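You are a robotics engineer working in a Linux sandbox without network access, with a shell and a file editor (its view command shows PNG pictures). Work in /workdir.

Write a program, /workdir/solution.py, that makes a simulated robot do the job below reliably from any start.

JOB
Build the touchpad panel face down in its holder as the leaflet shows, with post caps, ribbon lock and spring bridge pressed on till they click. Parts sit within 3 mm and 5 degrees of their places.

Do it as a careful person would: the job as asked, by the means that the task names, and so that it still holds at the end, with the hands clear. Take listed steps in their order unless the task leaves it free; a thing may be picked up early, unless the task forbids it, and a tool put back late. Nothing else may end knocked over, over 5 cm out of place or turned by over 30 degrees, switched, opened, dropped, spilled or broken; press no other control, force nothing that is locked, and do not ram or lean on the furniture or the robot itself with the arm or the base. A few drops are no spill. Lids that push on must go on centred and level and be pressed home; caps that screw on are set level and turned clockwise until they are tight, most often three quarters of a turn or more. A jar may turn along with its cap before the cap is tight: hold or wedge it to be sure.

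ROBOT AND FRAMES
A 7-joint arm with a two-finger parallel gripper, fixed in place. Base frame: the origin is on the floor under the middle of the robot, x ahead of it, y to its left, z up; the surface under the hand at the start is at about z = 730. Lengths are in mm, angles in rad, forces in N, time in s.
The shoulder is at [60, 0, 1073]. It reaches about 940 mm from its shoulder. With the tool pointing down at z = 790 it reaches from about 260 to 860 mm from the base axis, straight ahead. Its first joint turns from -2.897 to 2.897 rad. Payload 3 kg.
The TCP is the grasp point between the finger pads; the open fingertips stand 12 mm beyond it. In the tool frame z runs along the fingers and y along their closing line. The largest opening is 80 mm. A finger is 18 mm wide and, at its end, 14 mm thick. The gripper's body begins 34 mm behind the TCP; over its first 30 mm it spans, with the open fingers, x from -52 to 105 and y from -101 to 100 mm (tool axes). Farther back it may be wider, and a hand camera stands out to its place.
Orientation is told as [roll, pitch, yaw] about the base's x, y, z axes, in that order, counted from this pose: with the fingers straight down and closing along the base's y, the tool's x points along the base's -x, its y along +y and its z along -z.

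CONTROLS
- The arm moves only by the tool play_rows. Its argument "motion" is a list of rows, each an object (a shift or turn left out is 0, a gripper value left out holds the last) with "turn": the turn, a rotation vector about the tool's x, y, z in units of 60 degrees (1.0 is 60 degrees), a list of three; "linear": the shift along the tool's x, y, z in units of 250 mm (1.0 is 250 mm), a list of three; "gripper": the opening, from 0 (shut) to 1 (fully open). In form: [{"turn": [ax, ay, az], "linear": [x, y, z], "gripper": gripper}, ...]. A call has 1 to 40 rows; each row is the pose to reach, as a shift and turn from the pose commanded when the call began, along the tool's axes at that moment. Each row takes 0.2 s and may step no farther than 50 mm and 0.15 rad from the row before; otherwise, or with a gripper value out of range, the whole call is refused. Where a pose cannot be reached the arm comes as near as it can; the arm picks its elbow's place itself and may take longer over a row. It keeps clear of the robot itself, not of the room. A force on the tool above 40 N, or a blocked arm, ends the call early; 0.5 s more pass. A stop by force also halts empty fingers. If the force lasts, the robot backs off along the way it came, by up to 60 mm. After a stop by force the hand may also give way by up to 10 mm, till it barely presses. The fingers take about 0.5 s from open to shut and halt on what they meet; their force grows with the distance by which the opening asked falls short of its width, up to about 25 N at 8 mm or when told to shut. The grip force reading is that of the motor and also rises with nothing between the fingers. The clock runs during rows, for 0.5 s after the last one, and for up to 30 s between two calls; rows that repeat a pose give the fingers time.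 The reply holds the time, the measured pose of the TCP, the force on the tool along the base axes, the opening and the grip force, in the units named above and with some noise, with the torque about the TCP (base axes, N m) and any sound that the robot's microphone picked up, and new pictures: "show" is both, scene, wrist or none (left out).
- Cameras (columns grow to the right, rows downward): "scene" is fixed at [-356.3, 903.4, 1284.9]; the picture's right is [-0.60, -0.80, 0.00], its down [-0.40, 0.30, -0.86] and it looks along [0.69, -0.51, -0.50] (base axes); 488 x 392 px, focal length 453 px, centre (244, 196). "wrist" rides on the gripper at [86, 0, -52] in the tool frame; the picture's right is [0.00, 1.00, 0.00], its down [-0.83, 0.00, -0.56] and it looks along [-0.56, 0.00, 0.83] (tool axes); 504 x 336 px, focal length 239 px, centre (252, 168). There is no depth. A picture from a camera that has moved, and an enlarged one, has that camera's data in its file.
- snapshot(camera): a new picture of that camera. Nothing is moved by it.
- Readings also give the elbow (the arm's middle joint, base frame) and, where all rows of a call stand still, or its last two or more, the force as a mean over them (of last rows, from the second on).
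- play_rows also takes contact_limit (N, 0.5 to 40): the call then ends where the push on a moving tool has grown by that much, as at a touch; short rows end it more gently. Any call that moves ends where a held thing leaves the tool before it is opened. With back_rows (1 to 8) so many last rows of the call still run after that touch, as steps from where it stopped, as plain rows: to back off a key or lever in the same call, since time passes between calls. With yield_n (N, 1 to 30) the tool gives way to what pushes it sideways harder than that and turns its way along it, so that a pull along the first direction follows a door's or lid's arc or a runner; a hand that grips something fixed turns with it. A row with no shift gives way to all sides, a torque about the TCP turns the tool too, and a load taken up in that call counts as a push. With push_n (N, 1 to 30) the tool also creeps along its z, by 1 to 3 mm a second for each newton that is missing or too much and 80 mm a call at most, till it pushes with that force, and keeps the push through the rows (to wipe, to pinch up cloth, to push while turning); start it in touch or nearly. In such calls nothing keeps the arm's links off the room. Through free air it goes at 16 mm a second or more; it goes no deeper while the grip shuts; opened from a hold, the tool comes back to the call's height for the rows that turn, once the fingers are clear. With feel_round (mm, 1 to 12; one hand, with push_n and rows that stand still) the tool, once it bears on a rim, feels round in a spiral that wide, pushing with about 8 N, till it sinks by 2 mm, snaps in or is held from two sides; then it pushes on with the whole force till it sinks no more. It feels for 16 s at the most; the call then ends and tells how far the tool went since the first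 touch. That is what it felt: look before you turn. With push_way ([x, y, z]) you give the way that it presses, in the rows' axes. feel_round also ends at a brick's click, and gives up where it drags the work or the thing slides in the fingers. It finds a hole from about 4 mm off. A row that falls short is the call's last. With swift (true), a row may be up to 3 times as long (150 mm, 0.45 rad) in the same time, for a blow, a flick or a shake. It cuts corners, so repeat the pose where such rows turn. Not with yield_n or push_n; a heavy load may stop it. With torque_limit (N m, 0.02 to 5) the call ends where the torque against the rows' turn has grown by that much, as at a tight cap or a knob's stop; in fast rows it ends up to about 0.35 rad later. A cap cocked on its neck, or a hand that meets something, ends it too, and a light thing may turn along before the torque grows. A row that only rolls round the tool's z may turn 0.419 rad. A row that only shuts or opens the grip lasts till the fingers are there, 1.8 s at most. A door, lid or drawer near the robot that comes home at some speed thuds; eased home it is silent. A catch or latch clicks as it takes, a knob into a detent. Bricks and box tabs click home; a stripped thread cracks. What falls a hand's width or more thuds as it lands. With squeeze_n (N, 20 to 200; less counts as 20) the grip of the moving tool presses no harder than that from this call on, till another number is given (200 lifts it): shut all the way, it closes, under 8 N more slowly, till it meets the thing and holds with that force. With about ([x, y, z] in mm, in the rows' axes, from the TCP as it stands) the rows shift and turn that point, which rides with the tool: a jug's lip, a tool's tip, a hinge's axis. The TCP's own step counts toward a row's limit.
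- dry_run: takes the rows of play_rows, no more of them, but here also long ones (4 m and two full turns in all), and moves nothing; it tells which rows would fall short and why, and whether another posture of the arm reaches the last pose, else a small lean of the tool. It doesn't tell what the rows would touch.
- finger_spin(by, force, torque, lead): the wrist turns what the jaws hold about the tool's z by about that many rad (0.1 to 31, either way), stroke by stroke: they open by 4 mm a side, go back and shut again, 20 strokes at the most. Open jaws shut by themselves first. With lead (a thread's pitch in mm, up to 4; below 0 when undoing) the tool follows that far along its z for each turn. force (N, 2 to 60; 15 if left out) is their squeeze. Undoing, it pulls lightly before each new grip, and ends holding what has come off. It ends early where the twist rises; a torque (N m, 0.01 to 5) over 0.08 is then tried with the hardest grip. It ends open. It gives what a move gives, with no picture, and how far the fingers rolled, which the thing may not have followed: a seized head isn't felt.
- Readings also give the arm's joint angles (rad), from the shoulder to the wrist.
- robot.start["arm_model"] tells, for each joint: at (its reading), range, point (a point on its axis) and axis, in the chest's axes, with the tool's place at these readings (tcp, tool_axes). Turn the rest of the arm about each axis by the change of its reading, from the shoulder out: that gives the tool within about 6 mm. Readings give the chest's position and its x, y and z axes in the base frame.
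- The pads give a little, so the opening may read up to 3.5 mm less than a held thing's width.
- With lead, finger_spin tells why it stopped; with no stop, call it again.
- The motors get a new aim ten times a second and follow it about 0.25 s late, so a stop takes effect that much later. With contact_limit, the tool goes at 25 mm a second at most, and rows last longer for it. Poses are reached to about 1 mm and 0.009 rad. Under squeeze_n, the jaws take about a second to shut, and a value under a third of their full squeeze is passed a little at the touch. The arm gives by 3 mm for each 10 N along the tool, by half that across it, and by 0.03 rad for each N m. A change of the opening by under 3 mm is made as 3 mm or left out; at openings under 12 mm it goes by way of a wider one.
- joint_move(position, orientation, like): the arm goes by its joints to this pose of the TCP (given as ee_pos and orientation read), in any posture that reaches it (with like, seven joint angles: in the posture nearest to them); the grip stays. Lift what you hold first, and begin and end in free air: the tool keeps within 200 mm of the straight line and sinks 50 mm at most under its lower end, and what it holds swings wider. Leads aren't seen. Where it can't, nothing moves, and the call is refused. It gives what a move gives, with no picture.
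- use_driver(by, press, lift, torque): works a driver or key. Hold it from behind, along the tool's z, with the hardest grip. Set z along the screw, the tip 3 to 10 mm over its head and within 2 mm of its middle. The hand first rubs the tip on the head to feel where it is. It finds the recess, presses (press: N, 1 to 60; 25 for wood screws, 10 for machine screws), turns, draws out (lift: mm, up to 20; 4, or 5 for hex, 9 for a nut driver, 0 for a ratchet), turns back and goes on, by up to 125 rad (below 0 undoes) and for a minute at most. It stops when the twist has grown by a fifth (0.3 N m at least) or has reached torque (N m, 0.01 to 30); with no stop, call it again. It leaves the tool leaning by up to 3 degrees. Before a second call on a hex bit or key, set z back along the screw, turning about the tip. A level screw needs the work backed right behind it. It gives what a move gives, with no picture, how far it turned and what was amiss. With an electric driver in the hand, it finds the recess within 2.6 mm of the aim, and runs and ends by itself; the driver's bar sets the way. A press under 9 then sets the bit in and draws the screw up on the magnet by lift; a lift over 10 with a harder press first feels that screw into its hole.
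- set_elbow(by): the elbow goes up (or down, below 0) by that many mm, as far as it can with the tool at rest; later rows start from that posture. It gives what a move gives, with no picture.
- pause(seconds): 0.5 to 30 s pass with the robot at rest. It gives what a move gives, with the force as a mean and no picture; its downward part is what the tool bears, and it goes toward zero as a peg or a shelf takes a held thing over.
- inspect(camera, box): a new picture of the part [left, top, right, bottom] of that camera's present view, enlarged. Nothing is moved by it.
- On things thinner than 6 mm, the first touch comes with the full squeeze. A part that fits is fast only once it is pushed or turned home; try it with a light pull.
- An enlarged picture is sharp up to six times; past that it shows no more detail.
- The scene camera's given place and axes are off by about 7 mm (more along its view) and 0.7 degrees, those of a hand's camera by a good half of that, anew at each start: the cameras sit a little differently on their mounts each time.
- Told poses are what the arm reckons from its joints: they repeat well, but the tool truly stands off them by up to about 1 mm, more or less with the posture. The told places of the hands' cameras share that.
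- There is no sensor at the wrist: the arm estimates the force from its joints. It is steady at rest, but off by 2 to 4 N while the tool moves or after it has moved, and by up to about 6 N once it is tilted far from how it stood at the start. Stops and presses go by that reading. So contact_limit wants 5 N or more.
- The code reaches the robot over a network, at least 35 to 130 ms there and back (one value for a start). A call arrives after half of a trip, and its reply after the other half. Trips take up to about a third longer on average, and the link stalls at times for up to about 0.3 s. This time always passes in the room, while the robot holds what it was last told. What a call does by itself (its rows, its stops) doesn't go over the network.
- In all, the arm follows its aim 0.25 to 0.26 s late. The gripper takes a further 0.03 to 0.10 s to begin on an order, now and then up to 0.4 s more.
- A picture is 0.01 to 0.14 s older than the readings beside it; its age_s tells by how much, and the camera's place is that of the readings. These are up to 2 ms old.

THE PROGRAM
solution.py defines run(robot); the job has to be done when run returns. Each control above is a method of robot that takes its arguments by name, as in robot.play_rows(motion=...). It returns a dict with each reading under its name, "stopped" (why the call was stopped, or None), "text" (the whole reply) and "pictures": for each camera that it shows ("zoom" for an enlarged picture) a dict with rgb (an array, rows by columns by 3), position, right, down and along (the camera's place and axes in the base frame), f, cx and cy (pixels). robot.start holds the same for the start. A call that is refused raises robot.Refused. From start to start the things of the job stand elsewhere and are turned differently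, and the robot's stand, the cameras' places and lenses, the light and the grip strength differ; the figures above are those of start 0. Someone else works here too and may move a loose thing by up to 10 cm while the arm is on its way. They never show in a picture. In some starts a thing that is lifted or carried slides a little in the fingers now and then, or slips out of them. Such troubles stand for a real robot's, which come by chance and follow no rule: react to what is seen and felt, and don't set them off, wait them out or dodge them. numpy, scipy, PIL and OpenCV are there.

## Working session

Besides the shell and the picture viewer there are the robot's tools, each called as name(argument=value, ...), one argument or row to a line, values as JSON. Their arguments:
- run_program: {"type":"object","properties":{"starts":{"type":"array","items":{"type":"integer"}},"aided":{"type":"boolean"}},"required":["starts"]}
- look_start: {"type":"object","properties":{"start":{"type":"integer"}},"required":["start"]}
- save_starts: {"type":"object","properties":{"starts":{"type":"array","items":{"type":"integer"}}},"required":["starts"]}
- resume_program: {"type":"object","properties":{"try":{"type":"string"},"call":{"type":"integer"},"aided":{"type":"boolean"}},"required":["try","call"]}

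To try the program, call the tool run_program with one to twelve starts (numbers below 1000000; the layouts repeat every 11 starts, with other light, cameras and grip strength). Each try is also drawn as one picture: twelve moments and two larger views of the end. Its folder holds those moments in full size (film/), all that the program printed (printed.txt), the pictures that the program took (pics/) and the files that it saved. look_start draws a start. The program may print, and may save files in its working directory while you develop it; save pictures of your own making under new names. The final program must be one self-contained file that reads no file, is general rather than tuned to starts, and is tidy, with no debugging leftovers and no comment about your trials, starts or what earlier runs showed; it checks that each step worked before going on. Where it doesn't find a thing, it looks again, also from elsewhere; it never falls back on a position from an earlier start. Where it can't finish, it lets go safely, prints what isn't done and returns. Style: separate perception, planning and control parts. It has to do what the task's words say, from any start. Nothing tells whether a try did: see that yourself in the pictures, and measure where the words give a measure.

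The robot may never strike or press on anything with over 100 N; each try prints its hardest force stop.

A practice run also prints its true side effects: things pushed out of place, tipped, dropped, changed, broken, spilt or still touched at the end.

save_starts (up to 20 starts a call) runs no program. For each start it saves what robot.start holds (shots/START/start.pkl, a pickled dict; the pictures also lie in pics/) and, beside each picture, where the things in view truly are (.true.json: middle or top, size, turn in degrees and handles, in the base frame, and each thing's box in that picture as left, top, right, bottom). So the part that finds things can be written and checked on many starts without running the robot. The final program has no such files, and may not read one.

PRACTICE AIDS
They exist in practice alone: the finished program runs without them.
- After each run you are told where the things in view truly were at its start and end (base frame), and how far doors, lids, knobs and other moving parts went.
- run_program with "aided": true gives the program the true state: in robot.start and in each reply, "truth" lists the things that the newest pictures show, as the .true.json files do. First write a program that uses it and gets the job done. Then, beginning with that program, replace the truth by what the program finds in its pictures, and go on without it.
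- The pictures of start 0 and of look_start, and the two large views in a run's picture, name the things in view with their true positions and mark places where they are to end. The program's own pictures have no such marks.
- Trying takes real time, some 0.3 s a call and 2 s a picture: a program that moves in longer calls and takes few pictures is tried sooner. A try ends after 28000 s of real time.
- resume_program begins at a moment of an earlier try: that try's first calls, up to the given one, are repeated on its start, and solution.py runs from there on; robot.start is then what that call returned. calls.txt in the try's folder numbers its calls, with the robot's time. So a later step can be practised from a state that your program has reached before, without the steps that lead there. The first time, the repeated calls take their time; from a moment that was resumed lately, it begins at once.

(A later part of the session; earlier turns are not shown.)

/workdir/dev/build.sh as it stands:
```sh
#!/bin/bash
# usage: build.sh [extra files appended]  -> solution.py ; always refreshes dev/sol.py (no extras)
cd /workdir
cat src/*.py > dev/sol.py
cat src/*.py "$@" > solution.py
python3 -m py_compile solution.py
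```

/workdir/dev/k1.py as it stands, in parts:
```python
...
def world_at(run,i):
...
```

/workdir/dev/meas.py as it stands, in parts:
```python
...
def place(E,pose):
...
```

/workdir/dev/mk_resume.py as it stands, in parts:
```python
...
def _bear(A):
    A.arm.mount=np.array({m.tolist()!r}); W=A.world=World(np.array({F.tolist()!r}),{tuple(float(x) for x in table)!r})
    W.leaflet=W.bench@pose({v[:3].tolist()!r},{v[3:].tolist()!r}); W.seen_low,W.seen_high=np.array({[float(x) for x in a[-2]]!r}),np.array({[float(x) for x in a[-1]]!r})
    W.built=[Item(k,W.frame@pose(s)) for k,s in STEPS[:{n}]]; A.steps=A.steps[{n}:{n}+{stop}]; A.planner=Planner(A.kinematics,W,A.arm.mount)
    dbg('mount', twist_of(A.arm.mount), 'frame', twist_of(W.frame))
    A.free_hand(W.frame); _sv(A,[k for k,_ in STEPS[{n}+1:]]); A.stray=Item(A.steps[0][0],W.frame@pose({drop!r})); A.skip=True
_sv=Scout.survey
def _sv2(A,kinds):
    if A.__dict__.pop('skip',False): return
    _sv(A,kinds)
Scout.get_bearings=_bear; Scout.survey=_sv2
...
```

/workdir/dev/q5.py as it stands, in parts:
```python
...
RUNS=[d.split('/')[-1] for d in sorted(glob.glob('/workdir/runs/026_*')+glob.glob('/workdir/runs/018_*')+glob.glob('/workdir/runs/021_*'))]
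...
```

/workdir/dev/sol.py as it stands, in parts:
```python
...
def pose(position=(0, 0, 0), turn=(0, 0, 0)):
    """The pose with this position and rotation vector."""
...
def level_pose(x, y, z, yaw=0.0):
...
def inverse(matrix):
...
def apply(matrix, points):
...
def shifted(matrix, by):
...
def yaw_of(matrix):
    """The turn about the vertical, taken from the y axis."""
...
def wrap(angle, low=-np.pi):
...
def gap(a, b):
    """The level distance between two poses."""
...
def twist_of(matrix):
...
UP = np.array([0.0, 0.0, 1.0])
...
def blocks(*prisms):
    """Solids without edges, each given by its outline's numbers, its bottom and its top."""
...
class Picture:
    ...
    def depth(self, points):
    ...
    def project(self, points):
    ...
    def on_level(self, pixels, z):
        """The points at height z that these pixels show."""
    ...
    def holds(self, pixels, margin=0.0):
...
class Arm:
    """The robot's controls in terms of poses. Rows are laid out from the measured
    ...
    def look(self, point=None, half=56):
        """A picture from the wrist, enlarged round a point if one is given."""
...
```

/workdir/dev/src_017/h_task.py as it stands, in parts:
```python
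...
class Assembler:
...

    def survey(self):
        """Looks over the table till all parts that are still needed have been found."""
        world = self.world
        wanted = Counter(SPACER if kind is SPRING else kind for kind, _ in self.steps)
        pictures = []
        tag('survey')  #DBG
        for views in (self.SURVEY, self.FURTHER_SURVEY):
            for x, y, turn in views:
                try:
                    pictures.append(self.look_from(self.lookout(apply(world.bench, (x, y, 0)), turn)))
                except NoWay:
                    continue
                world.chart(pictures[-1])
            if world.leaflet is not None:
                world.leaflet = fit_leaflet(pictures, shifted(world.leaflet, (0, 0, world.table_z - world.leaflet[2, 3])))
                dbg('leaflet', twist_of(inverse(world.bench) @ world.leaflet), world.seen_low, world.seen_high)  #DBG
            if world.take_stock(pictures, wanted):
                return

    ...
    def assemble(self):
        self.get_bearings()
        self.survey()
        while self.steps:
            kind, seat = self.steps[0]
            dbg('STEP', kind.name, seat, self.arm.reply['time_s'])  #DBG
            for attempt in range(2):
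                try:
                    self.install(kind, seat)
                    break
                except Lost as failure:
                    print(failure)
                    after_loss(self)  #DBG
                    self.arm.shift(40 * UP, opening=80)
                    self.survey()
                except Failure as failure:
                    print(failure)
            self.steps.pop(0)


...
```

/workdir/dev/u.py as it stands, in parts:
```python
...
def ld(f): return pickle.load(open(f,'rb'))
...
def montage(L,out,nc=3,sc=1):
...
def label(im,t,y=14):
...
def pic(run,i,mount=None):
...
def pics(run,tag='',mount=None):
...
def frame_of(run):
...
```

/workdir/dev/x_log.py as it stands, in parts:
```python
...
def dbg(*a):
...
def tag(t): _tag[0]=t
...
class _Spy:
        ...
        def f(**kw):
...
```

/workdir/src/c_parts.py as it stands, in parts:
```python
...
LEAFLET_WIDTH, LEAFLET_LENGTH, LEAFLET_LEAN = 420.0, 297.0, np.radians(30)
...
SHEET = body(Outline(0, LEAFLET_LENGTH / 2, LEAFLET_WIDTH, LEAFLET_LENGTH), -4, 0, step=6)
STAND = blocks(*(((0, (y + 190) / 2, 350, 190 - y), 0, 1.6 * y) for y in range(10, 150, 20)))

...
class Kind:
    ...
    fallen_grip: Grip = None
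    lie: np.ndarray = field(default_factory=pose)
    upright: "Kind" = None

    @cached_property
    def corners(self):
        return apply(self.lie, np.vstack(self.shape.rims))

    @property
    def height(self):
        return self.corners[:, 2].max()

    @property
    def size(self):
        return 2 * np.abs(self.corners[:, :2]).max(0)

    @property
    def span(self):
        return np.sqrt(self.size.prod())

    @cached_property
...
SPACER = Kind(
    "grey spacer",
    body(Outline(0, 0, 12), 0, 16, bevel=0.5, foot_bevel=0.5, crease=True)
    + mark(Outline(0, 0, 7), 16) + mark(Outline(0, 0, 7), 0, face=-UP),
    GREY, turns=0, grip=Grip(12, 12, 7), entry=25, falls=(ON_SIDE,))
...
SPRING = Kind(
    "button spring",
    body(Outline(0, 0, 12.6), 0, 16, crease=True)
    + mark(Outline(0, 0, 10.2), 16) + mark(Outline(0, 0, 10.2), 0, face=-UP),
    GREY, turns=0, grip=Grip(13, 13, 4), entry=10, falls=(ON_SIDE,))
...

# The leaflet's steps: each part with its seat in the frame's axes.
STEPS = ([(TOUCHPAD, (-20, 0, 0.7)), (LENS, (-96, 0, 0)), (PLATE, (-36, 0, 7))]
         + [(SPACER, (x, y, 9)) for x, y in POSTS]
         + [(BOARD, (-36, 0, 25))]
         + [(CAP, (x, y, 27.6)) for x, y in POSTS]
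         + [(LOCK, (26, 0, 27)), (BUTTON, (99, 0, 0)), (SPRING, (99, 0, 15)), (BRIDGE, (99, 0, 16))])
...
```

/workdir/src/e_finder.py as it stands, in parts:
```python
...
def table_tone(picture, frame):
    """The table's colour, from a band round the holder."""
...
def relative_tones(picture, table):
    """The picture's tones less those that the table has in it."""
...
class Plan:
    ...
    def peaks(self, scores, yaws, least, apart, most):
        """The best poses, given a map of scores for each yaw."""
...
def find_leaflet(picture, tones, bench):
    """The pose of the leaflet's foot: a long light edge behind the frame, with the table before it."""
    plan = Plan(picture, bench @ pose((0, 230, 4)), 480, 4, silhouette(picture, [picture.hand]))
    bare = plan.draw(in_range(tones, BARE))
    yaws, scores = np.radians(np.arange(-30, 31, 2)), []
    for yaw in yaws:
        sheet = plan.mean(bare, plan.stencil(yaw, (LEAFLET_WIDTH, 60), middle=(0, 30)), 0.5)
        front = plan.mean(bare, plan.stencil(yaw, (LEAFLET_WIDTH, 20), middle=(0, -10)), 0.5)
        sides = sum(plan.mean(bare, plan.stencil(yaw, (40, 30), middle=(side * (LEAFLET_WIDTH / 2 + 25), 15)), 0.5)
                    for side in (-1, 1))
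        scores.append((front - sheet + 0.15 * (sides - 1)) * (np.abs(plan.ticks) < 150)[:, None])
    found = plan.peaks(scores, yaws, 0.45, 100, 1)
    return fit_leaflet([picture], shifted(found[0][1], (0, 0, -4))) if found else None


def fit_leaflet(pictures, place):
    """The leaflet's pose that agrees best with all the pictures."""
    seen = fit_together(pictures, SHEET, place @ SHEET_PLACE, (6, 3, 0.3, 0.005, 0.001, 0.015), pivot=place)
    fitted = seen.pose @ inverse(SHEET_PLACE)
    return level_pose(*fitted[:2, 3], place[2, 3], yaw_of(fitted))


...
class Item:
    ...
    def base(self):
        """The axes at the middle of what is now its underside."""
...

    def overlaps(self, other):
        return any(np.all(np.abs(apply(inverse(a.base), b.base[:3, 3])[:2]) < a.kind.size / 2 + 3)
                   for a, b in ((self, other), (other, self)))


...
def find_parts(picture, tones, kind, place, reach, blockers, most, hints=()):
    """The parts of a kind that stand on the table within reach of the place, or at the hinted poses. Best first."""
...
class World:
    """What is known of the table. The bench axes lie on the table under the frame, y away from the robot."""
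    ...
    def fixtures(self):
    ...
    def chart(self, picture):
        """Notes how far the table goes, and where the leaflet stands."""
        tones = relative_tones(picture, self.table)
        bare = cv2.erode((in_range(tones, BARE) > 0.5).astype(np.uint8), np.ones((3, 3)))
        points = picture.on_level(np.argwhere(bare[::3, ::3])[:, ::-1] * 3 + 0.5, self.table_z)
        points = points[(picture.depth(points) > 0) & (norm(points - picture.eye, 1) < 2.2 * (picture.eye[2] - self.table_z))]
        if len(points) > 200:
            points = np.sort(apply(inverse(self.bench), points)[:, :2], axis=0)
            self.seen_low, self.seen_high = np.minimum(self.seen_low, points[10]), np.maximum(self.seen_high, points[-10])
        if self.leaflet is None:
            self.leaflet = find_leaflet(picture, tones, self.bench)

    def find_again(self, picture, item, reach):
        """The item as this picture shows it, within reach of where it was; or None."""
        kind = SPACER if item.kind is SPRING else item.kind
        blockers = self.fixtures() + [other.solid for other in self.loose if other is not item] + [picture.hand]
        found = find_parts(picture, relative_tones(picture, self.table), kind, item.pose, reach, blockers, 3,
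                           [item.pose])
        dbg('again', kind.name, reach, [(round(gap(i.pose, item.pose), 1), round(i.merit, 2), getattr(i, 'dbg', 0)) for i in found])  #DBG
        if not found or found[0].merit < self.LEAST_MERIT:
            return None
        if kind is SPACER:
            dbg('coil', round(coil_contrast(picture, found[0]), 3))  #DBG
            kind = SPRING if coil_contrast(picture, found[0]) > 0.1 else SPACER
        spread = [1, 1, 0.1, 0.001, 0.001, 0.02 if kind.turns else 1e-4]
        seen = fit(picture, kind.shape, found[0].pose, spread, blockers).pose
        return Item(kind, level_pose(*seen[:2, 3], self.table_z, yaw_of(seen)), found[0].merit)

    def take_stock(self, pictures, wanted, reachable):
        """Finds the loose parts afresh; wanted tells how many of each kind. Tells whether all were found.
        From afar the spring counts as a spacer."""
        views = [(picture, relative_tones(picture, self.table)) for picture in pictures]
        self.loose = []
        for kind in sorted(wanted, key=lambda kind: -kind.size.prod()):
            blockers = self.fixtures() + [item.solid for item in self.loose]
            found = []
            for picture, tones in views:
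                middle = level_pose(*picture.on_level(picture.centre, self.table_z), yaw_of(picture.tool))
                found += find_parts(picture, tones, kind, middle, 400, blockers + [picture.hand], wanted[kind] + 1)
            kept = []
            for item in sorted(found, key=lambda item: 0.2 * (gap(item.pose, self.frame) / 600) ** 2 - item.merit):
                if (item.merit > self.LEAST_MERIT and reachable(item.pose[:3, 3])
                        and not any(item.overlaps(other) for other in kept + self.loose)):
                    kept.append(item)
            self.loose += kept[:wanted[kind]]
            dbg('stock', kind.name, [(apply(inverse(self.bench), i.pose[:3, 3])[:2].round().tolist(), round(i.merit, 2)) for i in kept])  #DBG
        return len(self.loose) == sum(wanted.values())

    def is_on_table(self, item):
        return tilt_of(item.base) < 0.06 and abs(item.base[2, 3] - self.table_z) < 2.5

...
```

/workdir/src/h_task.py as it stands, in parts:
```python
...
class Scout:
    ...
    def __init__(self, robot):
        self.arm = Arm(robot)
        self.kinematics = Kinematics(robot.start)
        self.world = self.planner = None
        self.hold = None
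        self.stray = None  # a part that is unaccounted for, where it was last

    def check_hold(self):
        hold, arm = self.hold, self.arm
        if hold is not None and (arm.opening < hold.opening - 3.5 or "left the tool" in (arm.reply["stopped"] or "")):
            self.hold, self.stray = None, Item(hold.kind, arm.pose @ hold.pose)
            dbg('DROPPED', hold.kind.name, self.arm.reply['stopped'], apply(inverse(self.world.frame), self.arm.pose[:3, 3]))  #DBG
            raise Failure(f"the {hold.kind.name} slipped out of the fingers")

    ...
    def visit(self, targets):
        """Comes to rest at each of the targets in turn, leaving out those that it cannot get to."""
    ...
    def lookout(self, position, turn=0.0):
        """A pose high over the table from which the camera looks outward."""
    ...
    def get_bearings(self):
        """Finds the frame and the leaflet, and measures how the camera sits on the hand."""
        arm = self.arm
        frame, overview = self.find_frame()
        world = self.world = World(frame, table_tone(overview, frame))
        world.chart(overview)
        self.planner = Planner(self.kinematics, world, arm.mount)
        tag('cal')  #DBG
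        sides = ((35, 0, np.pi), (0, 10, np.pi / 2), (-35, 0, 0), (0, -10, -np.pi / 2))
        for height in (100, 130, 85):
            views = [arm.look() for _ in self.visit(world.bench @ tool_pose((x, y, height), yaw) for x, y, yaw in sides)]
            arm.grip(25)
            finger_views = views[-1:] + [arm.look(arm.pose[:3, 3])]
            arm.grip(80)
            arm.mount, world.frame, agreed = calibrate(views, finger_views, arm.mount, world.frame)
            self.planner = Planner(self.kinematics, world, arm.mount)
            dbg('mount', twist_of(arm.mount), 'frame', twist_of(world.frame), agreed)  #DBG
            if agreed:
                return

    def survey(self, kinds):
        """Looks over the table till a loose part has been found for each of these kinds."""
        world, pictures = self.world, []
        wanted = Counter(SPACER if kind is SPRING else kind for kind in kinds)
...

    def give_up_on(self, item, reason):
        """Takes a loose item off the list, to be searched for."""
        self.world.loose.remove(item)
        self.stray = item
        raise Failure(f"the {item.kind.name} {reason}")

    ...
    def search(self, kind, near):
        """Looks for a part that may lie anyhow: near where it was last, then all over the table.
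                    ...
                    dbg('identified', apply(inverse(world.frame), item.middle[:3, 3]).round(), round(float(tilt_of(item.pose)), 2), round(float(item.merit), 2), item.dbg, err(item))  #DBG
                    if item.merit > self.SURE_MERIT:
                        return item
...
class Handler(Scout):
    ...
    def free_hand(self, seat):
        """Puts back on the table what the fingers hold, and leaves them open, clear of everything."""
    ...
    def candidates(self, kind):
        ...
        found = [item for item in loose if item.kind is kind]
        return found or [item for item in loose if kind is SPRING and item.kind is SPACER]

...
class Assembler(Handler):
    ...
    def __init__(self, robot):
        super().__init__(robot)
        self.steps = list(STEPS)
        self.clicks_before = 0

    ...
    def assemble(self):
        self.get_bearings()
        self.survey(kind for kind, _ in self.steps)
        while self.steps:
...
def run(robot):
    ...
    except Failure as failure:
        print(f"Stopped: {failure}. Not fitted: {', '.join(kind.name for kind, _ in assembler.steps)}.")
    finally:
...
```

View /workdir/view/a.png

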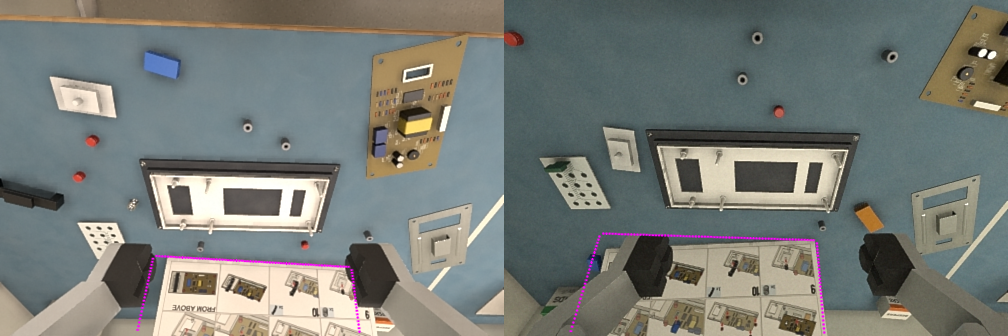

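```bash
cd /workdir/dev; cat > q4.py <<'E'
from k1 import *
L=[]
for run in ('026_start72','026_start74','021_start61','026_start76'):
    W,pl,_=world_at(run,12)
    for p in pics(run):
        e=apply(inverse(W.leaflet),p.eye); u=p.project(apply(W.leaflet,(np.sign(e[0])*210,100,30)))
        if abs(e[0])>270 and p.holds(u,30) and p.depth(apply(W.leaflet,(np.sign(e[0])*210,100,30)))>0: L.append((abs(e[0])/e[2],label(p.rgb[:,:,::-1].copy(),run+' '+str(p.i))))
L.sort(key=lambda x:-x[0]); print([round(l[0],2) for l in L]); montage([l[1] for l in L[:4]],'a.png',2,1)
E
python3 q4.py
```

```text
[np.float64(2.13), np.float64(1.81), np.float64(1.34), np.float64(1.21), np.float64(1.21), np.float64(1.19), np.float64(1.08), np.float64(1.08), np.float64(1.06), np.float64(1.02), np.float64(0.89)]
```

View /workdir/view/a.png

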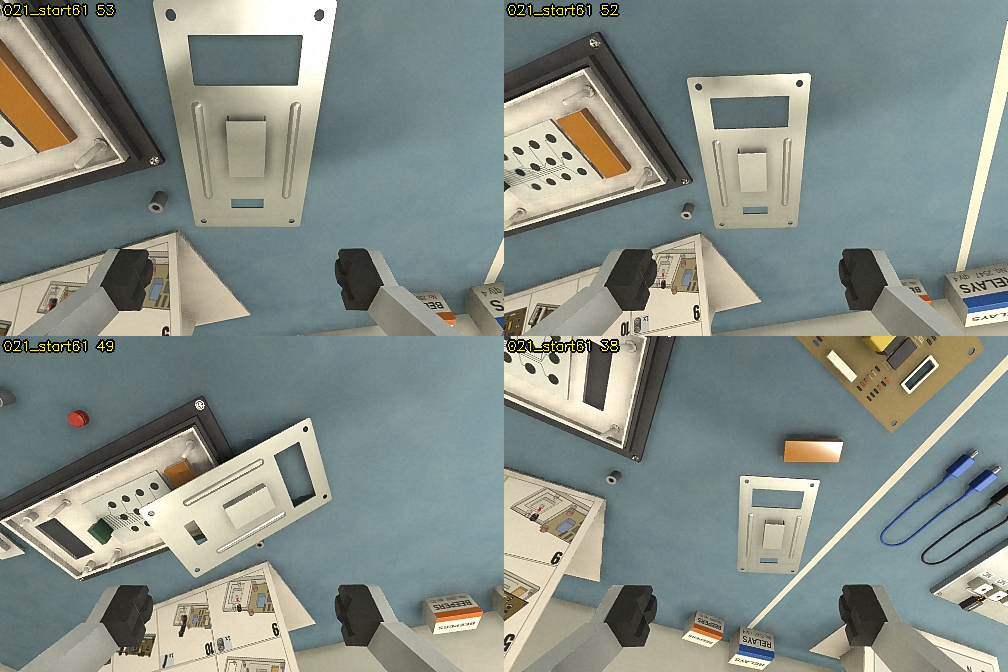

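```bash
cd /workdir && python3 - <<'E'
def sub(p,a,b,n=1):
    s=open(p).read(); assert s.count(a)>=1,(p,a); open(p,'w').write(s.replace(a,b))
sub('src/c_parts.py','''STAND = blocks(*(((0, (y + 190) / 2, 350, 190 - y), 0, 1.6 * y) for y in range(10, 150, 20)))''',
'''STAND = blocks(((0, 95, LEAFLET_WIDTH, 190), 0, 2),
               *(((0, (y + 190) / 2, 350, 190 - y), 0, 1.6 * y) for y in range(10, 150, 20)))''')
sub('src/c_parts.py','''# The leaflet's steps''','''FROM_AFAR = {SPRING: SPACER}

# The leaflet's steps''')
e='src/e_finder.py'
sub(e,'''    """The pose of the leaflet's foot: a long light edge behind the frame, with the table before it."""''',
'''    """Poses, if any, of the leaflet's foot: a long light edge behind the frame, with the table before it."""''')
sub(e,'''    found = plan.peaks(scores, yaws, 0.45, 100, 1)
    return fit_leaflet([picture], shifted(found[0][1], (0, 0, -4))) if found else None
''','''    return [fit_leaflet([picture], shifted(place, -4 * UP)).pose for _, place in plan.peaks(scores, yaws, 0.45, 30, 2)]
''')
sub(e,'''    """The leaflet's pose that agrees best with all the pictures."""''','''    """The sighting of the leaflet's foot, near this place, that agrees best with all the pictures."""''')
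sub(e,'''    return level_pose(*fitted[:2, 3], place[2, 3], yaw_of(fitted))
''','''    return replace(seen, pose=level_pose(*fitted[:2, 3], place[2, 3], yaw_of(fitted)))
''')
sub(e,'''    def overlaps(self, other):
        return any(np.all(np.abs(apply(inverse(a.base), b.base[:3, 3])[:2]) < a.kind.size / 2 + 3)''','''    def overlaps(self, other, slack=3):
        return any(np.all(np.abs(apply(inverse(a.base), b.base[:3, 3])[:2]) < a.kind.size / 2 + slack)''')
sub(e,'''        """Notes how far the table goes, and where the leaflet stands."""''','''        """Notes how far the table goes."""''')
sub(e,'''        if self.leaflet is None:
            self.leaflet = find_leaflet(picture, tones, self.bench)
''','''
    def locate_leaflet(self, pictures):
        """Notes where the leaflet stands. Its corners may be hidden, so each picture only makes proposals."""
        guesses = [guess for picture in pictures
                   for guess in find_leaflet(picture, relative_tones(picture, self.table), self.bench)]
        if self.leaflet is not None:
            guesses.append(shifted(self.leaflet, (self.table_z - self.leaflet[2, 3]) * UP))
        if guesses:
            best = max((fit_leaflet(pictures, guess) for guess in guesses), key=lambda seen: seen.support)
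            self.leaflet = fit_leaflet(pictures, best.pose).pose
''')
sub(e,'''        kind = SPACER if item.kind is SPRING else item.kind
''','''        kind = FROM_AFAR.get(item.kind, item.kind)
''')
s=open(e).read(); a=s.index('    def take_stock'); b=s.index('    def is_on_table')
s=s[:a]+'''    def take_stock(self, pictures, kinds, reachable):
        """Finds the loose parts afresh: one for each of the kinds, and any more that match well."""
        views = [(picture, relative_tones(picture, self.table)) for picture in pictures]
        self.loose = []
        wanted = self.lacking(kinds)
        for kind in sorted(wanted, key=lambda kind: -kind.size.prod()):
            blockers = self.fixtures() + [item.solid for item in self.loose]
            found = []
            for picture, tones in views:
                middle = level_pose(*picture.on_level(picture.centre, self.table_z), yaw_of(picture.tool))
                found += find_parts(picture, tones, kind, middle, 400, blockers + [picture.hand], wanted[kind] + 1)
            kept = []
            for item in sorted(found, key=lambda item: 0.2 * (gap(item.pose, self.frame) / 600) ** 2 - item.merit):
                if (item.merit > (self.LEAST_MERIT if len(kept) < wanted[kind] else 0.5) and reachable(item.pose[:3, 3])
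                        and not any(item.overlaps(other, 12) for other in kept)
                        and not any(item.overlaps(other) for other in self.loose)):
                    kept.append(item)
            self.loose += kept
            dbg('stock', kind.name, [(apply(inverse(self.bench), i.pose[:3, 3])[:2].round().tolist(), round(i.merit, 2)) for i in kept])  #DBG

    def lacking(self, kinds):
        """How many loose parts of each kind, as it looks from afar, are still to be found for these."""
        def count(kinds):
            return Counter(FROM_AFAR.get(kind, kind) for kind in kinds)

        return count(kinds) - count(item.kind for item in self.loose)

'''+s[b:]; open(e,'w').write(s)
h='src/h_task.py'
sub(h,'''        self.world = self.planner = None
''','''        self.world = self.planner = None
        self.steps = list(STEPS)  # those still to be done
''')
sub(h,'''        self.steps = list(STEPS)
        self.clicks_before''','''        self.clicks_before''')
sub(h,'''    def check_hold(self):''','''    @property
    def needed(self):
        return [kind for kind, _ in self.steps]

    def check_hold(self):''')
sub(h,'''        world.chart(overview)
''','''        world.chart(overview)
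        world.locate_leaflet([overview])
''')
s=open(h).read(); a=s.index('    def survey'); b=s.index('    def give_up_on')
s=s[:a]+'''    def survey(self):
        """Looks over the table till all the parts that are still needed have been found."""
        world, pictures = self.world, []
        tag('survey')  #DBG
        for views in (self.SURVEY, self.FURTHER_SURVEY):
            for _ in self.visit(self.lookout(apply(world.bench, (x, y, 0)), turn) for x, y, turn in views):
                pictures.append(self.arm.look())
                world.chart(pictures[-1])
            world.locate_leaflet(pictures)
            dbg('leaflet', twist_of(inverse(world.bench) @ world.leaflet), world.seen_low, world.seen_high)  #DBG
            world.take_stock(pictures, self.needed, self.kinematics.may_reach)
            if not world.lacking(self.needed):
                return

'''+s[b:]; open(h,'w').write(s)
sub(h,'''        """Takes a loose item off the list, to be searched for."""
        self.world.loose.remove(item)
        self.stray = item
''','''        """Takes a loose item off the list. It is to be searched for, unless there are enough without it."""
        self.world.loose.remove(item)
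        if FROM_AFAR.get(item.kind, item.kind) in self.world.lacking(self.needed):
            self.stray = item
''')
sub(h,"self.survey(kind for kind, _ in self.steps)","self.survey()")
sub(h,"kind.name for kind, _ in assembler.steps","kind.name for kind in assembler.needed")
sub(h,"if item.merit > self.SURE_MERIT:","if pictures and item.merit > self.SURE_MERIT:")
sub(h,"found or [item for item in loose if kind is SPRING and item.kind is SPACER]","found or [item for item in loose if item.kind is FROM_AFAR.get(kind)]")
m='dev/mk_resume.py'
sub(m,"A.free_hand(W.frame); _sv(A,[k for k,_ in STEPS[{n}+1:]]);","A.free_hand(W.frame); st=A.steps; A.steps=STEPS[{n}+1:]; _sv(A); A.steps=st;")
sub(m,"def _sv2(A,kinds):","def _sv2(A):"); sub(m,"    _sv(A,kinds)","    _sv(A)")
open('dev/x_log.py','a').write('''_note=Arm.note; _st=['']
def _nt(self,reply):
    r=_note(self,reply); m=re.search(r'stops so far: [^\\n]*',reply['text'])
    if m and m.group(0)!=_st[0]:
        _st[0]=m.group(0); dbg('FORCESTOP',reply['time_s'],_st[0],[f.name for f in _tb.extract_stack()[-6:-1]],(reply['stopped'] or '')[:80],self.force)
    return r
Arm.note=_nt
''')
E
cd dev; cat > q6.py <<'E'
from q5 import *
TR=ld('leaflets.pkl')
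def e(L,t):
    c=apply(inverse(L),(*t['centre'][:2],L[2,3])); return '(%.0f %.0f %.3f)'%(c[0],c[1]-96.5,wrap(np.radians(t['yaw'])-yaw_of(L)))
for run in RUNS:
    t=TR[int(run[-2:])%11]; F=frame_of(run); F=level_pose(*F[:3,3],yaw_of(F))
    o=pic(run,pics(run,'cal')[0].i-1); W=World(F,table_tone(o,F)); P=pics(run,'survey')[:5]
    W.locate_leaflet([o]); a=e(W.leaflet,t); t0=time.time(); W.locate_leaflet(P); t0=time.time()-t0
    kinds=[k for k,_ in STEPS]; W.take_stock(P,kinds,K.may_reach)
    print(run,a,e(W.leaflet,t),'%.1fs'%t0,len(W.loose),[k.name for k in W.lacking(kinds)],flush=True)
E
python3 q6.py
```

```text
018_start55 (-8 7 0.014) (-2 -0 0.008) 2.4s 16 []
021_start66 (4 -5 -0.016) (-1 1 0.008) 2.4s 16 []
026_start77 (-6 -7 0.022) (-0 -0 0.007) 2.4s 16 []
018_start56 (3 14 0.002) (-3 3 0.008) 2.4s 16 []
021_start67 (9 -4 0.002) (2 -0 0.002) 2.4s 16 []
026_start78 (7 -12 -0.002) (-0 -1 0.003) 2.5s 16 []
018_start57 (-2 8 -0.005) (1 1 -0.001) 2.5s 16 []
021_start68 (-6 7 -0.009) (1 1 -0.001) 2.3s 16 []
026_start79 (4 3 -0.005) (1 -1 -0.000) 2.3s 16 []
018_start47 (-0 8 -0.002) (1 1 -0.008) 2.4s 16 []
021_start58 (4 -0 -0.010) (-1 -0 -0.002) 2.3s 16 []
026_start69 (-2 -8 -0.002) (-0 -1 -0.007) 2.3s 16 []
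018_start48 (-0 -2 0.004) (-1 0 0.013) 2.3s 15 ['display lens']
021_start59 (-5 -5 0.012) (2 -2 0.007) 2.1s 15 ['display lens']
026_start70 (1 4 0.006) (1 -0 0.006) 2.3s 15 ['display lens']
018_start49 (1 -6 0.000) (-0 -2 -0.004) 2.3s 16 []
021_start60 (0 2 -0.001) (3 -1 -0.008) 2.3s 16 []
026_start71 (9 2 -0.018) (-0 -0 -0.006) 2.4s 16 []
018_start50 (-3 3 0.007) (-0 1 -0.008) 2.4s 16 []
021_start61 (-1 -6 -0.007) (1 0 -0.009) 2.3s 16 []
026_start72 (-3 25 0.111) (-2 1 -0.015) 2.4s 16 []
018_start51 (8 -14 -0.007) (0 -0 0.008) 2.5s 16 []
021_start62 (-7 2 0.019) (-1 -1 0.011) 2.3s 16 []
026_start73 (0 9 0.008) (1 0 0.006) 2.4s 16 []
018_start52 (-21 -11 -0.011) (2 1 0.005) 2.6s 16 []
021_start63 (5 8 0.015) (3 1 0.002) 2.4s 16 []
026_start74 (-5 3 -0.006) (-0 0 0.008) 2.5s 16 []
018_start53 (0 -1 0.005) (0 -1 0.008) 2.3s 16 []
021_start64 (-8 10 0.004) (0 -0 0.007) 2.3s 16 []
026_start75 (0 3 0.023) (3 -0 0.004) 2.4s 16 []
018_start54 (2 -5 -0.000) (0 0 -0.003) 2.3s 16 []
021_start65 (4 -0 0.009) (1 -1 -0.004) 2.2s 16 []
026_start76 (3 -7 0.005) (1 1 -0.006) 2.2s 16 []
```

```bash
cd /workdir && dev/build.sh dev/x_log.py dev/x_drop.py
```

```text
(no output)
```

run_program(
  starts=[80,81,82,83,84,85,86,87,88,89,90],
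  aided=true,
)

```text
start 80: the program ran to its end; ended at 707 s after 500 calls; force stops 0; side effects: none; picture: runs/027_start80/film.png
truly, at the start (base frame, mm): display lens middle [35.0, 533.0, 737.0], turned 175.0 degrees; touchpad middle [618.0, 279.0, 745.0], turned -52.0 degrees; backing plate middle [259.0, 791.0, 736.0], turned 61.0 degrees; circuit board middle [179.0, 594.0, 742.0], turned 130.0 degrees; grey spacer middle [325.0, 297.0, 738.0], turned -162.0 degrees; grey spacer middle [357.0, 732.0, 738.0], turned 72.0 degrees; grey spacer middle [309.0, 391.0, 738.0], turned -51.0 degrees; grey spacer middle [347.0, 327.0, 738.0], turned 116.0 degrees; door button middle [695.0, 104.0, 742.0], turned -131.0 degrees; button spring middle [729.0, 217.0, 738.0], turned 92.0 degrees; post cap middle [521.0, 484.0, 736.0], turned 104.0 degrees; post cap middle [445.0, 138.0, 736.0], turned 138.0 degrees; post cap middle [455.0, 573.0, 736.0], turned -37.0 degrees; post cap middle [449.0, 243.0, 736.0], turned -129.0 degrees; ribbon lock middle [262.0, 316.0, 737.0], turned 126.0 degrees; spring bridge middle [555.0, 222.0, 743.0], turned 46.0 degrees
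truly, at the end (base frame, mm): display lens middle [352.0, 503.0, 743.0], turned 135.0 degrees; backing plate middle [395.0, 461.0, 750.0], turned -45.0 degrees; circuit board middle [395.0, 461.0, 773.0], turned -45.0 degrees; grey spacer middle [425.0, 370.0, 753.0], turned 70.0 degrees; grey spacer middle [304.0, 490.0, 753.0], turned -66.0 degrees; grey spacer middle [365.0, 551.0, 753.0], turned -155.0 degrees; door button middle [491.0, 365.0, 748.0], turned -45.0 degrees; button spring middle [491.0, 365.0, 759.0], turned 122.0 degrees; post cap middle [365.0, 551.0, 770.0], turned 105.0 degrees; post cap middle [485.0, 431.0, 770.0], turned -175.0 degrees; post cap middle [304.0, 490.0, 770.0], turned -8.0 degrees; post cap middle [424.0, 370.0, 770.0], turned -100.0 degrees; ribbon lock middle [439.0, 417.0, 770.0], turned 136.0 degrees; spring bridge middle [490.0, 365.0, 765.0], turned 135.0 degrees; panel frame middle [420.0, 435.0, 753.0], turned -45.0 degrees; leaflet middle [633.0, 619.0, 863.0], turned -48.0 degrees
Trouble: the post cap slipped out of the fingers.
Trouble: the post cap slipped out of the fingers.
Trouble: the post cap slipped out of the fingers.
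Trouble: the ribbon lock slipped out of the fingers.
Trouble: the spring bridge slipped out of the fingers.
The touchpad panel is built.

start 81: the program ran to its end; ended at 3292 s after 1722 calls; force stops 1, the hardest at 40 N; side effects: none; picture: runs/027_start81/film.png
truly, at the start (base frame, mm): display lens middle [82.0, 639.0, 737.0], turned -140.0 degrees; touchpad middle [790.0, 368.0, 745.0], turned 46.0 degrees; backing plate middle [322.0, 819.0, 736.0], turned 70.0 degrees; circuit board middle [257.0, 525.0, 742.0], turned -121.0 degrees; grey spacer middle [664.0, 499.0, 738.0], turned -90.0 degrees; grey spacer middle [411.0, 695.0, 738.0], turned 91.0 degrees; grey spacer middle [402.0, 436.0, 738.0], turned 145.0 degrees; grey spacer middle [422.0, 379.0, 738.0], turned 175.0 degrees; door button middle [549.0, 209.0, 742.0], turned -142.0 degrees; button spring middle [664.0, 350.0, 738.0], turned -117.0 degrees; post cap middle [675.0, 261.0, 736.0], turned -158.0 degrees; post cap middle [600.0, 245.0, 736.0], turned -114.0 degrees; post cap middle [515.0, 637.0, 736.0], turned -47.0 degrees; post cap middle [769.0, 450.0, 736.0], turned 112.0 degrees; ribbon lock middle [442.0, 255.0, 737.0], turned -150.0 degrees; spring bridge middle [769.0, 217.0, 743.0], turned 25.0 degrees
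truly, at the end (base frame, mm): display lens middle [459.0, 537.0, 743.0], turned 135.0 degrees; touchpad middle [513.0, 483.0, 752.0], turned -45.0 degrees; backing plate middle [501.0, 494.0, 750.0], turned -45.0 degrees; circuit board middle [257.0, 525.0, 742.0], turned -121.0 degrees; grey spacer middle [532.0, 404.0, 753.0], turned -73.0 degrees; grey spacer middle [472.0, 585.0, 753.0], turned 60.0 degrees; grey spacer middle [329.0, 461.0, 738.0], turned 155.0 degrees; grey spacer middle [411.0, 525.0, 753.0], turned 171.0 degrees; door button middle [549.0, 209.0, 742.0], turned -142.0 degrees; button spring middle [664.0, 350.0, 738.0], turned -117.0 degrees; post cap middle [675.0, 261.0, 736.0], turned -158.0 degrees; post cap middle [600.0, 245.0, 736.0], turned -114.0 degrees; post cap middle [515.0, 637.0, 736.0], turned -47.0 degrees; post cap middle [769.0, 450.0, 736.0], turned 112.0 degrees; ribbon lock middle [442.0, 255.0, 737.0], turned -150.0 degrees; spring bridge middle [769.0, 217.0, 743.0], turned 25.0 degrees
Trouble: the display lens slipped out of the fingers.
Trouble: the grey spacer slipped out of the fingers.
Trouble: no grey spacer was found.
Trouble: the grey spacer could not be gripped.
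Trouble: no grey spacer was found.
Trouble: the grey spacer could not be gripped.
Trouble: the grey spacer could not be gripped.
Trouble: no grey spacer was found.
Trouble: no grey spacer was found.
Trouble: no grey spacer was found.
Stopped: the grey spacer could not be fitted. Not fitted: grey spacer, circuit board, post cap, post cap, post cap, post cap, ribbon lock, door button, button spring, spring bridge.

start 82: the simulator could not run this start; take another

start 83: the program ran to its end; ended at 1032 s after 652 calls; force stops 0; side effects: none; picture: runs/027_start83/film.png
truly, at the start (base frame, mm): display lens middle [333.0, 573.0, 737.0], turned -5.0 degrees; touchpad middle [641.0, 178.0, 745.0], turned -132.0 degrees; backing plate middle [238.0, 684.0, 736.0], turned 69.0 degrees; circuit board middle [80.0, 473.0, 742.0], turned 125.0 degrees; grey spacer middle [406.0, 532.0, 738.0], turned -61.0 degrees; grey spacer middle [182.0, 349.0, 738.0], turned -89.0 degrees; grey spacer middle [280.0, 228.0, 738.0], turned 75.0 degrees; grey spacer middle [324.0, 248.0, 738.0], turned 26.0 degrees; door button middle [528.0, 197.0, 742.0], turned 128.0 degrees; button spring middle [778.0, 58.0, 738.0], turned 172.0 degrees; post cap middle [502.0, -23.0, 736.0], turned 32.0 degrees; post cap middle [555.0, -12.0, 736.0], turned -20.0 degrees; post cap middle [320.0, 311.0, 736.0], turned -157.0 degrees; post cap middle [482.0, 36.0, 736.0], turned 27.0 degrees; ribbon lock middle [822.0, 294.0, 737.0], turned 123.0 degrees; spring bridge middle [731.0, 0.0, 743.0], turned 92.0 degrees
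truly, at the end (base frame, mm): backing plate middle [394.0, 390.0, 750.0], turned -45.0 degrees; circuit board middle [395.0, 389.0, 773.0], turned -45.0 degrees; grey spacer middle [485.0, 360.0, 753.0], turned 70.0 degrees; grey spacer middle [424.0, 299.0, 753.0], turned 24.0 degrees; door button middle [489.0, 294.0, 748.0], turned 135.0 degrees; button spring middle [489.0, 293.0, 759.0], turned -92.0 degrees; post cap middle [424.0, 299.0, 770.0], turned 75.0 degrees; post cap middle [485.0, 360.0, 770.0], turned 24.0 degrees; post cap middle [303.0, 418.0, 770.0], turned -158.0 degrees; post cap middle [364.0, 479.0, 770.0], turned 71.0 degrees; ribbon lock middle [439.0, 345.0, 770.0], turned 136.0 degrees; spring bridge middle [490.0, 294.0, 765.0], turned 135.0 degrees; panel frame middle [420.0, 364.0, 753.0], turned -45.0 degrees; leaflet middle [664.0, 498.0, 863.0], turned -40.0 degrees
Trouble: the touchpad slipped out of the fingers.
Trouble: the display lens slipped out of the fingers.
Trouble: the grey spacer slipped out of the fingers.
Trouble: the grey spacer slipped out of the fingers.
Trouble: the post cap slipped out of the fingers.
Trouble: the ribbon lock slipped out of the fingers.
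Trouble: the door button slipped out of the fingers.
The touchpad panel is built.

start 84: the program ran to its end; ended at 2168 s after 1282 calls; force stops 0; side effects: none; picture: runs/027_start84/film.png
truly, at the start (base frame, mm): display lens middle [116.0, 657.0, 737.0], turned 57.0 degrees; touchpad middle [650.0, 213.0, 745.0], turned -144.0 degrees; backing plate middle [318.0, 804.0, 736.0], turned -17.0 degrees; circuit board middle [233.0, 570.0, 742.0], turned 53.0 degrees; grey spacer middle [117.0, 585.0, 738.0], turned -66.0 degrees; grey spacer middle [581.0, 643.0, 738.0], turned 50.0 degrees; grey spacer middle [436.0, 398.0, 738.0], turned -152.0 degrees; grey spacer middle [504.0, 649.0, 738.0], turned 9.0 degrees; door button middle [594.0, 309.0, 742.0], turned 124.0 degrees; button spring middle [286.0, 478.0, 738.0], turned 100.0 degrees; post cap middle [390.0, 370.0, 736.0], turned -137.0 degrees; post cap middle [639.0, 531.0, 736.0], turned 67.0 degrees; post cap middle [757.0, 208.0, 736.0], turned -155.0 degrees; post cap middle [746.0, 496.0, 736.0], turned -124.0 degrees; ribbon lock middle [378.0, 321.0, 737.0], turned 8.0 degrees; spring bridge middle [752.0, 91.0, 743.0], turned -158.0 degrees
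truly, at the end (base frame, mm): backing plate middle [467.0, 530.0, 750.0], turned -45.0 degrees; circuit board middle [467.0, 531.0, 773.0], turned -45.0 degrees; grey spacer middle [375.0, 560.0, 753.0], turned -26.0 degrees; door button middle [562.0, 435.0, 748.0], turned 135.0 degrees; post cap middle [437.0, 621.0, 770.0], turned -157.0 degrees; post cap middle [376.0, 560.0, 770.0], turned -103.0 degrees; post cap middle [496.0, 440.0, 770.0], turned 164.0 degrees; post cap middle [557.0, 501.0, 770.0], turned -108.0 degrees; ribbon lock middle [511.0, 487.0, 770.0], turned -44.0 degrees; spring bridge middle [562.0, 435.0, 765.0], turned -45.0 degrees; panel frame middle [492.0, 505.0, 753.0], turned -45.0 degrees; leaflet middle [660.0, 791.0, 863.0], turned -47.0 degrees
Trouble: the grey spacer slipped out of the fingers.
Trouble: the grey spacer slipped out of the fingers.
Trouble: the circuit board slipped out of the fingers.
Trouble: the post cap slipped out of the fingers.
Trouble: the post cap slipped out of the fingers.
Trouble: the button spring slipped out of the fingers.
Trouble: the spring bridge slipped out of the fingers.
The touchpad panel is built.

start 85: the program ran to its end; ended at 653 s after 301 calls; force stops 0; side effects: none; picture: runs/027_start85/film.png
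truly, at the start (base frame, mm): display lens middle [462.0, 497.0, 737.0], turned 158.0 degrees; touchpad middle [648.0, -140.0, 745.0], turned 161.0 degrees; backing plate middle [663.0, 396.0, 736.0], turned -170.0 degrees; circuit board middle [483.0, 345.0, 742.0], turned -86.0 degrees; grey spacer middle [455.0, -118.0, 738.0], turned -112.0 degrees; grey spacer middle [476.0, -178.0, 738.0], turned -133.0 degrees; grey spacer middle [439.0, 113.0, 738.0], turned 57.0 degrees; grey spacer middle [482.0, -6.0, 738.0], turned 120.0 degrees; door button middle [543.0, -130.0, 742.0], turned 170.0 degrees; button spring middle [777.0, 44.0, 738.0], turned -52.0 degrees; post cap middle [525.0, 15.0, 736.0], turned 66.0 degrees; post cap middle [483.0, -211.0, 736.0], turned 89.0 degrees; post cap middle [545.0, 101.0, 736.0], turned -120.0 degrees; post cap middle [776.0, 133.0, 736.0], turned -79.0 degrees; ribbon lock middle [508.0, 152.0, 737.0], turned 172.0 degrees; spring bridge middle [637.0, -268.0, 743.0], turned -71.0 degrees
truly, at the end (base frame, mm): display lens middle [654.0, 205.0, 743.0], turned 90.0 degrees; touchpad middle [654.0, 130.0, 752.0], turned -90.0 degrees; backing plate middle [655.0, 146.0, 750.0], turned -90.0 degrees; circuit board middle [483.0, 345.0, 742.0], turned -86.0 degrees; grey spacer middle [611.0, 60.0, 753.0], turned -98.0 degrees; grey spacer middle [622.0, -58.0, 736.0], turned -175.0 degrees; grey spacer middle [698.0, 231.0, 753.0], turned 24.0 degrees; grey spacer middle [612.0, 231.0, 753.0], turned -54.0 degrees; door button middle [543.0, -130.0, 742.0], turned 170.0 degrees; button spring middle [777.0, 44.0, 738.0], turned -52.0 degrees; post cap middle [525.0, -46.0, 736.0], turned 63.0 degrees; post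 cap middle [483.0, -211.0, 736.0], turned 89.0 degrees; post cap middle [545.0, 101.0, 736.0], turned -120.0 degrees; post cap middle [776.0, 133.0, 736.0], turned -79.0 degrees; ribbon lock middle [508.0, 152.0, 737.0], turned 172.0 degrees; spring bridge middle [637.0, -268.0, 743.0], turned -71.0 degrees
Trouble: the grey spacer slipped out of the fingers.
Trouble: the grey spacer slipped out of the fingers.
Trouble: the grey spacer slipped out of the fingers.
Trouble: there is no room to set down the grey spacer.
Trouble: there is no room to set down the grey spacer.
Trouble: there is no room to set down the grey spacer.
Trouble: there is no room to set down the grey spacer.
Trouble: there is no room to set down the grey spacer.
Trouble: there is no room to set down the grey spacer.
Trouble: there is no room to set down the grey spacer.
Stopped: the grey spacer could not be fitted. Not fitted: grey spacer, circuit board, post cap, post cap, post cap, post cap, ribbon lock, door button, button spring, spring bridge.

start 86: the program ran to its end; ended at 4022 s after 1281 calls; force stops 0; side effects: none; picture: runs/027_start86/film.png
truly, at the start (base frame, mm): display lens middle [11.0, 614.0, 737.0], turned -17.0 degrees; touchpad middle [672.0, 293.0, 745.0], turned 163.0 degrees; backing plate middle [257.0, 766.0, 736.0], turned 51.0 degrees; circuit board middle [164.0, 562.0, 742.0], turned 141.0 degrees; grey spacer middle [114.0, 481.0, 738.0], turned 175.0 degrees; grey spacer middle [417.0, 229.0, 738.0], turned -21.0 degrees; grey spacer middle [133.0, 429.0, 738.0], turned 105.0 degrees; grey spacer middle [571.0, 209.0, 738.0], turned -120.0 degrees; door button middle [559.0, 473.0, 742.0], turned 97.0 degrees; button spring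 middle [344.0, 217.0, 738.0], turned 120.0 degrees; post cap middle [511.0, 262.0, 736.0], turned -64.0 degrees; post cap middle [382.0, 310.0, 736.0], turned 127.0 degrees; post cap middle [236.0, 381.0, 736.0], turned -178.0 degrees; post cap middle [571.0, 127.0, 736.0], turned 58.0 degrees; ribbon lock middle [526.0, 92.0, 737.0], turned -1.0 degrees; spring bridge middle [718.0, 101.0, 743.0], turned -166.0 degrees
truly, at the end (base frame, mm): display lens middle [220.0, 540.0, 742.0], turned 96.0 degrees; touchpad middle [407.0, 448.0, 752.0], turned -45.0 degrees; backing plate middle [257.0, 766.0, 736.0], turned 51.0 degrees; circuit board middle [164.0, 550.0, 742.0], turned 138.0 degrees; grey spacer middle [114.0, 481.0, 738.0], turned 175.0 degrees; grey spacer middle [417.0, 229.0, 738.0], turned -21.0 degrees; grey spacer middle [133.0, 429.0, 738.0], turned 105.0 degrees; door button middle [559.0, 473.0, 742.0], turned 97.0 degrees; button spring middle [344.0, 217.0, 738.0], turned 120.0 degrees; post cap middle [382.0, 310.0, 736.0], turned 127.0 degrees; post cap middle [236.0, 381.0, 736.0], turned -178.0 degrees; ribbon lock middle [526.0, 92.0, 737.0], turned -1.0 degrees; spring bridge middle [718.0, 101.0, 743.0], turned -166.0 degrees; panel frame middle [421.0, 434.0, 753.0], turned -45.0 degrees; leaflet middle [627.0, 641.0, 863.0], turned -43.0 degrees; blue plug middle [-14.0, 711.0, 736.0], turned -45.0 degrees
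Trouble: the display lens slipped out of the fingers.
Trouble: the display lens could not be gripped.
Trouble: the display lens could not be gripped.
Trouble: the display lens could not be gripped.
Trouble: there is no room to set down the display lens.
Trouble: the display lens cannot be reached.
Trouble: the display lens could not be gripped.
Trouble: the display lens could not be gripped.
Stopped: the display lens could not be fitted. Not fitted: display lens, backing plate, grey spacer, grey spacer, grey spacer, grey spacer, circuit board, post cap, post cap, post cap, post cap, ribbon lock, door button, button spring, spring bridge.

start 87: the program ran to its end; ended at 678 s after 299 calls; force stops 0; side effects: none; picture: runs/027_start87/film.png
truly, at the start (base frame, mm): display lens middle [-13.0, 567.0, 737.0], turned -116.0 degrees; touchpad middle [568.0, 212.0, 745.0], turned -128.0 degrees; backing plate middle [327.0, 717.0, 736.0], turned 5.0 degrees; circuit board middle [195.0, 532.0, 742.0], turned 123.0 degrees; grey spacer middle [493.0, 529.0, 738.0], turned 150.0 degrees; grey spacer middle [268.0, 374.0, 738.0], turned -92.0 degrees; grey spacer middle [351.0, 269.0, 738.0], turned 103.0 degrees; grey spacer middle [549.0, 469.0, 738.0], turned -67.0 degrees; door button middle [744.0, 140.0, 742.0], turned -130.0 degrees; button spring middle [879.0, 292.0, 738.0], turned 62.0 degrees; post cap middle [443.0, 566.0, 736.0], turned -97.0 degrees; post cap middle [386.0, 250.0, 736.0], turned -96.0 degrees; post cap middle [579.0, 73.0, 736.0], turned 7.0 degrees; post cap middle [604.0, 422.0, 736.0], turned -101.0 degrees; ribbon lock middle [672.0, 264.0, 737.0], turned -109.0 degrees; spring bridge middle [644.0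, 38.0, 743.0], turned -81.0 degrees
truly, at the end (base frame, mm): display lens middle [389.0, 467.0, 743.0], turned 135.0 degrees; touchpad middle [442.0, 413.0, 752.0], turned -45.0 degrees; backing plate middle [430.0, 425.0, 750.0], turned -45.0 degrees; circuit board middle [195.0, 532.0, 742.0], turned 123.0 degrees; grey spacer middle [340.0, 455.0, 753.0], turned 155.0 degrees; grey spacer middle [401.0, 515.0, 753.0], turned 56.0 degrees; grey spacer middle [449.0, 349.0, 751.0], turned 134.0 degrees; grey spacer middle [460.0, 335.0, 753.0], turned -68.0 degrees; door button middle [744.0, 140.0, 742.0], turned -130.0 degrees; post cap middle [443.0, 566.0, 736.0], turned -97.0 degrees; post cap middle [386.0, 250.0, 736.0], turned -96.0 degrees; post cap middle [579.0, 73.0, 736.0], turned 7.0 degrees; post cap middle [604.0, 422.0, 736.0], turned -101.0 degrees; ribbon lock middle [672.0, 264.0, 737.0], turned -109.0 degrees; spring bridge middle [644.0, 38.0, 743.0], turned -81.0 degrees; panel frame middle [456.0, 399.0, 753.0], turned -45.0 degrees
Trouble: the display lens slipped out of the fingers.
Trouble: the grey spacer slipped out of the fingers.
Trouble: the grey spacer slipped out of the fingers.
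Trouble: there is no room to set down the grey spacer.
Trouble: there is no room to set down the grey spacer.
Trouble: there is no room to set down the grey spacer.
Trouble: there is no room to set down the grey spacer.
Trouble: there is no room to set down the grey spacer.
Trouble: there is no room to set down the grey spacer.
Trouble: there is no room to set down the grey spacer.
Stopped: the grey spacer could not be fitted. Not fitted: grey spacer, circuit board, post cap, post cap, post cap, post cap, ribbon lock, door button, button spring, spring bridge.

start 88: the program ran to its end; ended at 677 s after 293 calls; force stops 0; side effects: none; picture: runs/027_start88/film.png
truly, at the start (base frame, mm): display lens middle [241.0, 592.0, 737.0], turned 75.0 degrees; touchpad middle [641.0, 350.0, 745.0], turned -137.0 degrees; backing plate middle [283.0, 810.0, 736.0], turned -48.0 degrees; circuit board middle [96.0, 582.0, 742.0], turned 134.0 degrees; grey spacer middle [234.0, 349.0, 738.0], turned 11.0 degrees; grey spacer middle [533.0, 219.0, 738.0], turned -106.0 degrees; grey spacer middle [178.0, 465.0, 738.0], turned -37.0 degrees; door button middle [730.0, 271.0, 742.0], turned -16.0 degrees; button spring middle [379.0, 309.0, 738.0], turned 77.0 degrees; post cap middle [625.0, 245.0, 736.0], turned -14.0 degrees; post cap middle [537.0, 120.0, 736.0], turned -29.0 degrees; post cap middle [276.0, 414.0, 736.0], turned -27.0 degrees; post cap middle [331.0, 239.0, 736.0], turned 96.0 degrees; ribbon lock middle [275.0, 327.0, 737.0], turned -74.0 degrees; spring bridge middle [652.0, 155.0, 743.0], turned -136.0 degrees; panel frame middle [420.0, 434.0, 753.0], turned -45.0 degrees
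truly, at the end (base frame, mm): display lens middle [353.0, 503.0, 743.0], turned 134.0 degrees; touchpad middle [406.0, 449.0, 752.0], turned -45.0 degrees; backing plate middle [395.0, 460.0, 750.0], turned -45.0 degrees; circuit board middle [96.0, 582.0, 742.0], turned 134.0 degrees; grey spacer middle [304.0, 490.0, 753.0], turned -111.0 degrees; grey spacer middle [174.0, 639.0, 738.0], turned 27.0 degrees; grey spacer middle [533.0, 219.0, 738.0], turned -106.0 degrees; grey spacer middle [250.0, 539.0, 736.0], turned 45.0 degrees; door button middle [730.0, 271.0, 742.0], turned -16.0 degrees; button spring middle [379.0, 309.0, 738.0], turned 77.0 degrees; post cap middle [625.0, 245.0, 736.0], turned -14.0 degrees; post cap middle [537.0, 120.0, 736.0], turned -29.0 degrees; post cap middle [276.0, 414.0, 736.0], turned -27.0 degrees; post cap middle [331.0, 239.0, 736.0], turned 96.0 degrees; ribbon lock middle [275.0, 327.0, 737.0], turned -74.0 degrees; spring bridge middle [652.0, 155.0, 743.0], turned -136.0 degrees
Trouble: the display lens slipped out of the fingers.
Trouble: the grey spacer slipped out of the fingers.
Trouble: the grey spacer slipped out of the fingers.
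Trouble: there is no room to set down the grey spacer.
Trouble: there is no room to set down the grey spacer.
Trouble: there is no room to set down the grey spacer.
Trouble: there is no room to set down the grey spacer.
Trouble: there is no room to set down the grey spacer.
Trouble: there is no room to set down the grey spacer.
Trouble: there is no room to set down the grey spacer.
Stopped: the grey spacer could not be fitted. Not fitted: grey spacer, grey spacer, grey spacer, circuit board, post cap, post cap, post cap, post cap, ribbon lock, door button, button spring, spring bridge.

start 89: the simulator could not run this start; take another

start 90: the simulator could not run this start; take another
```

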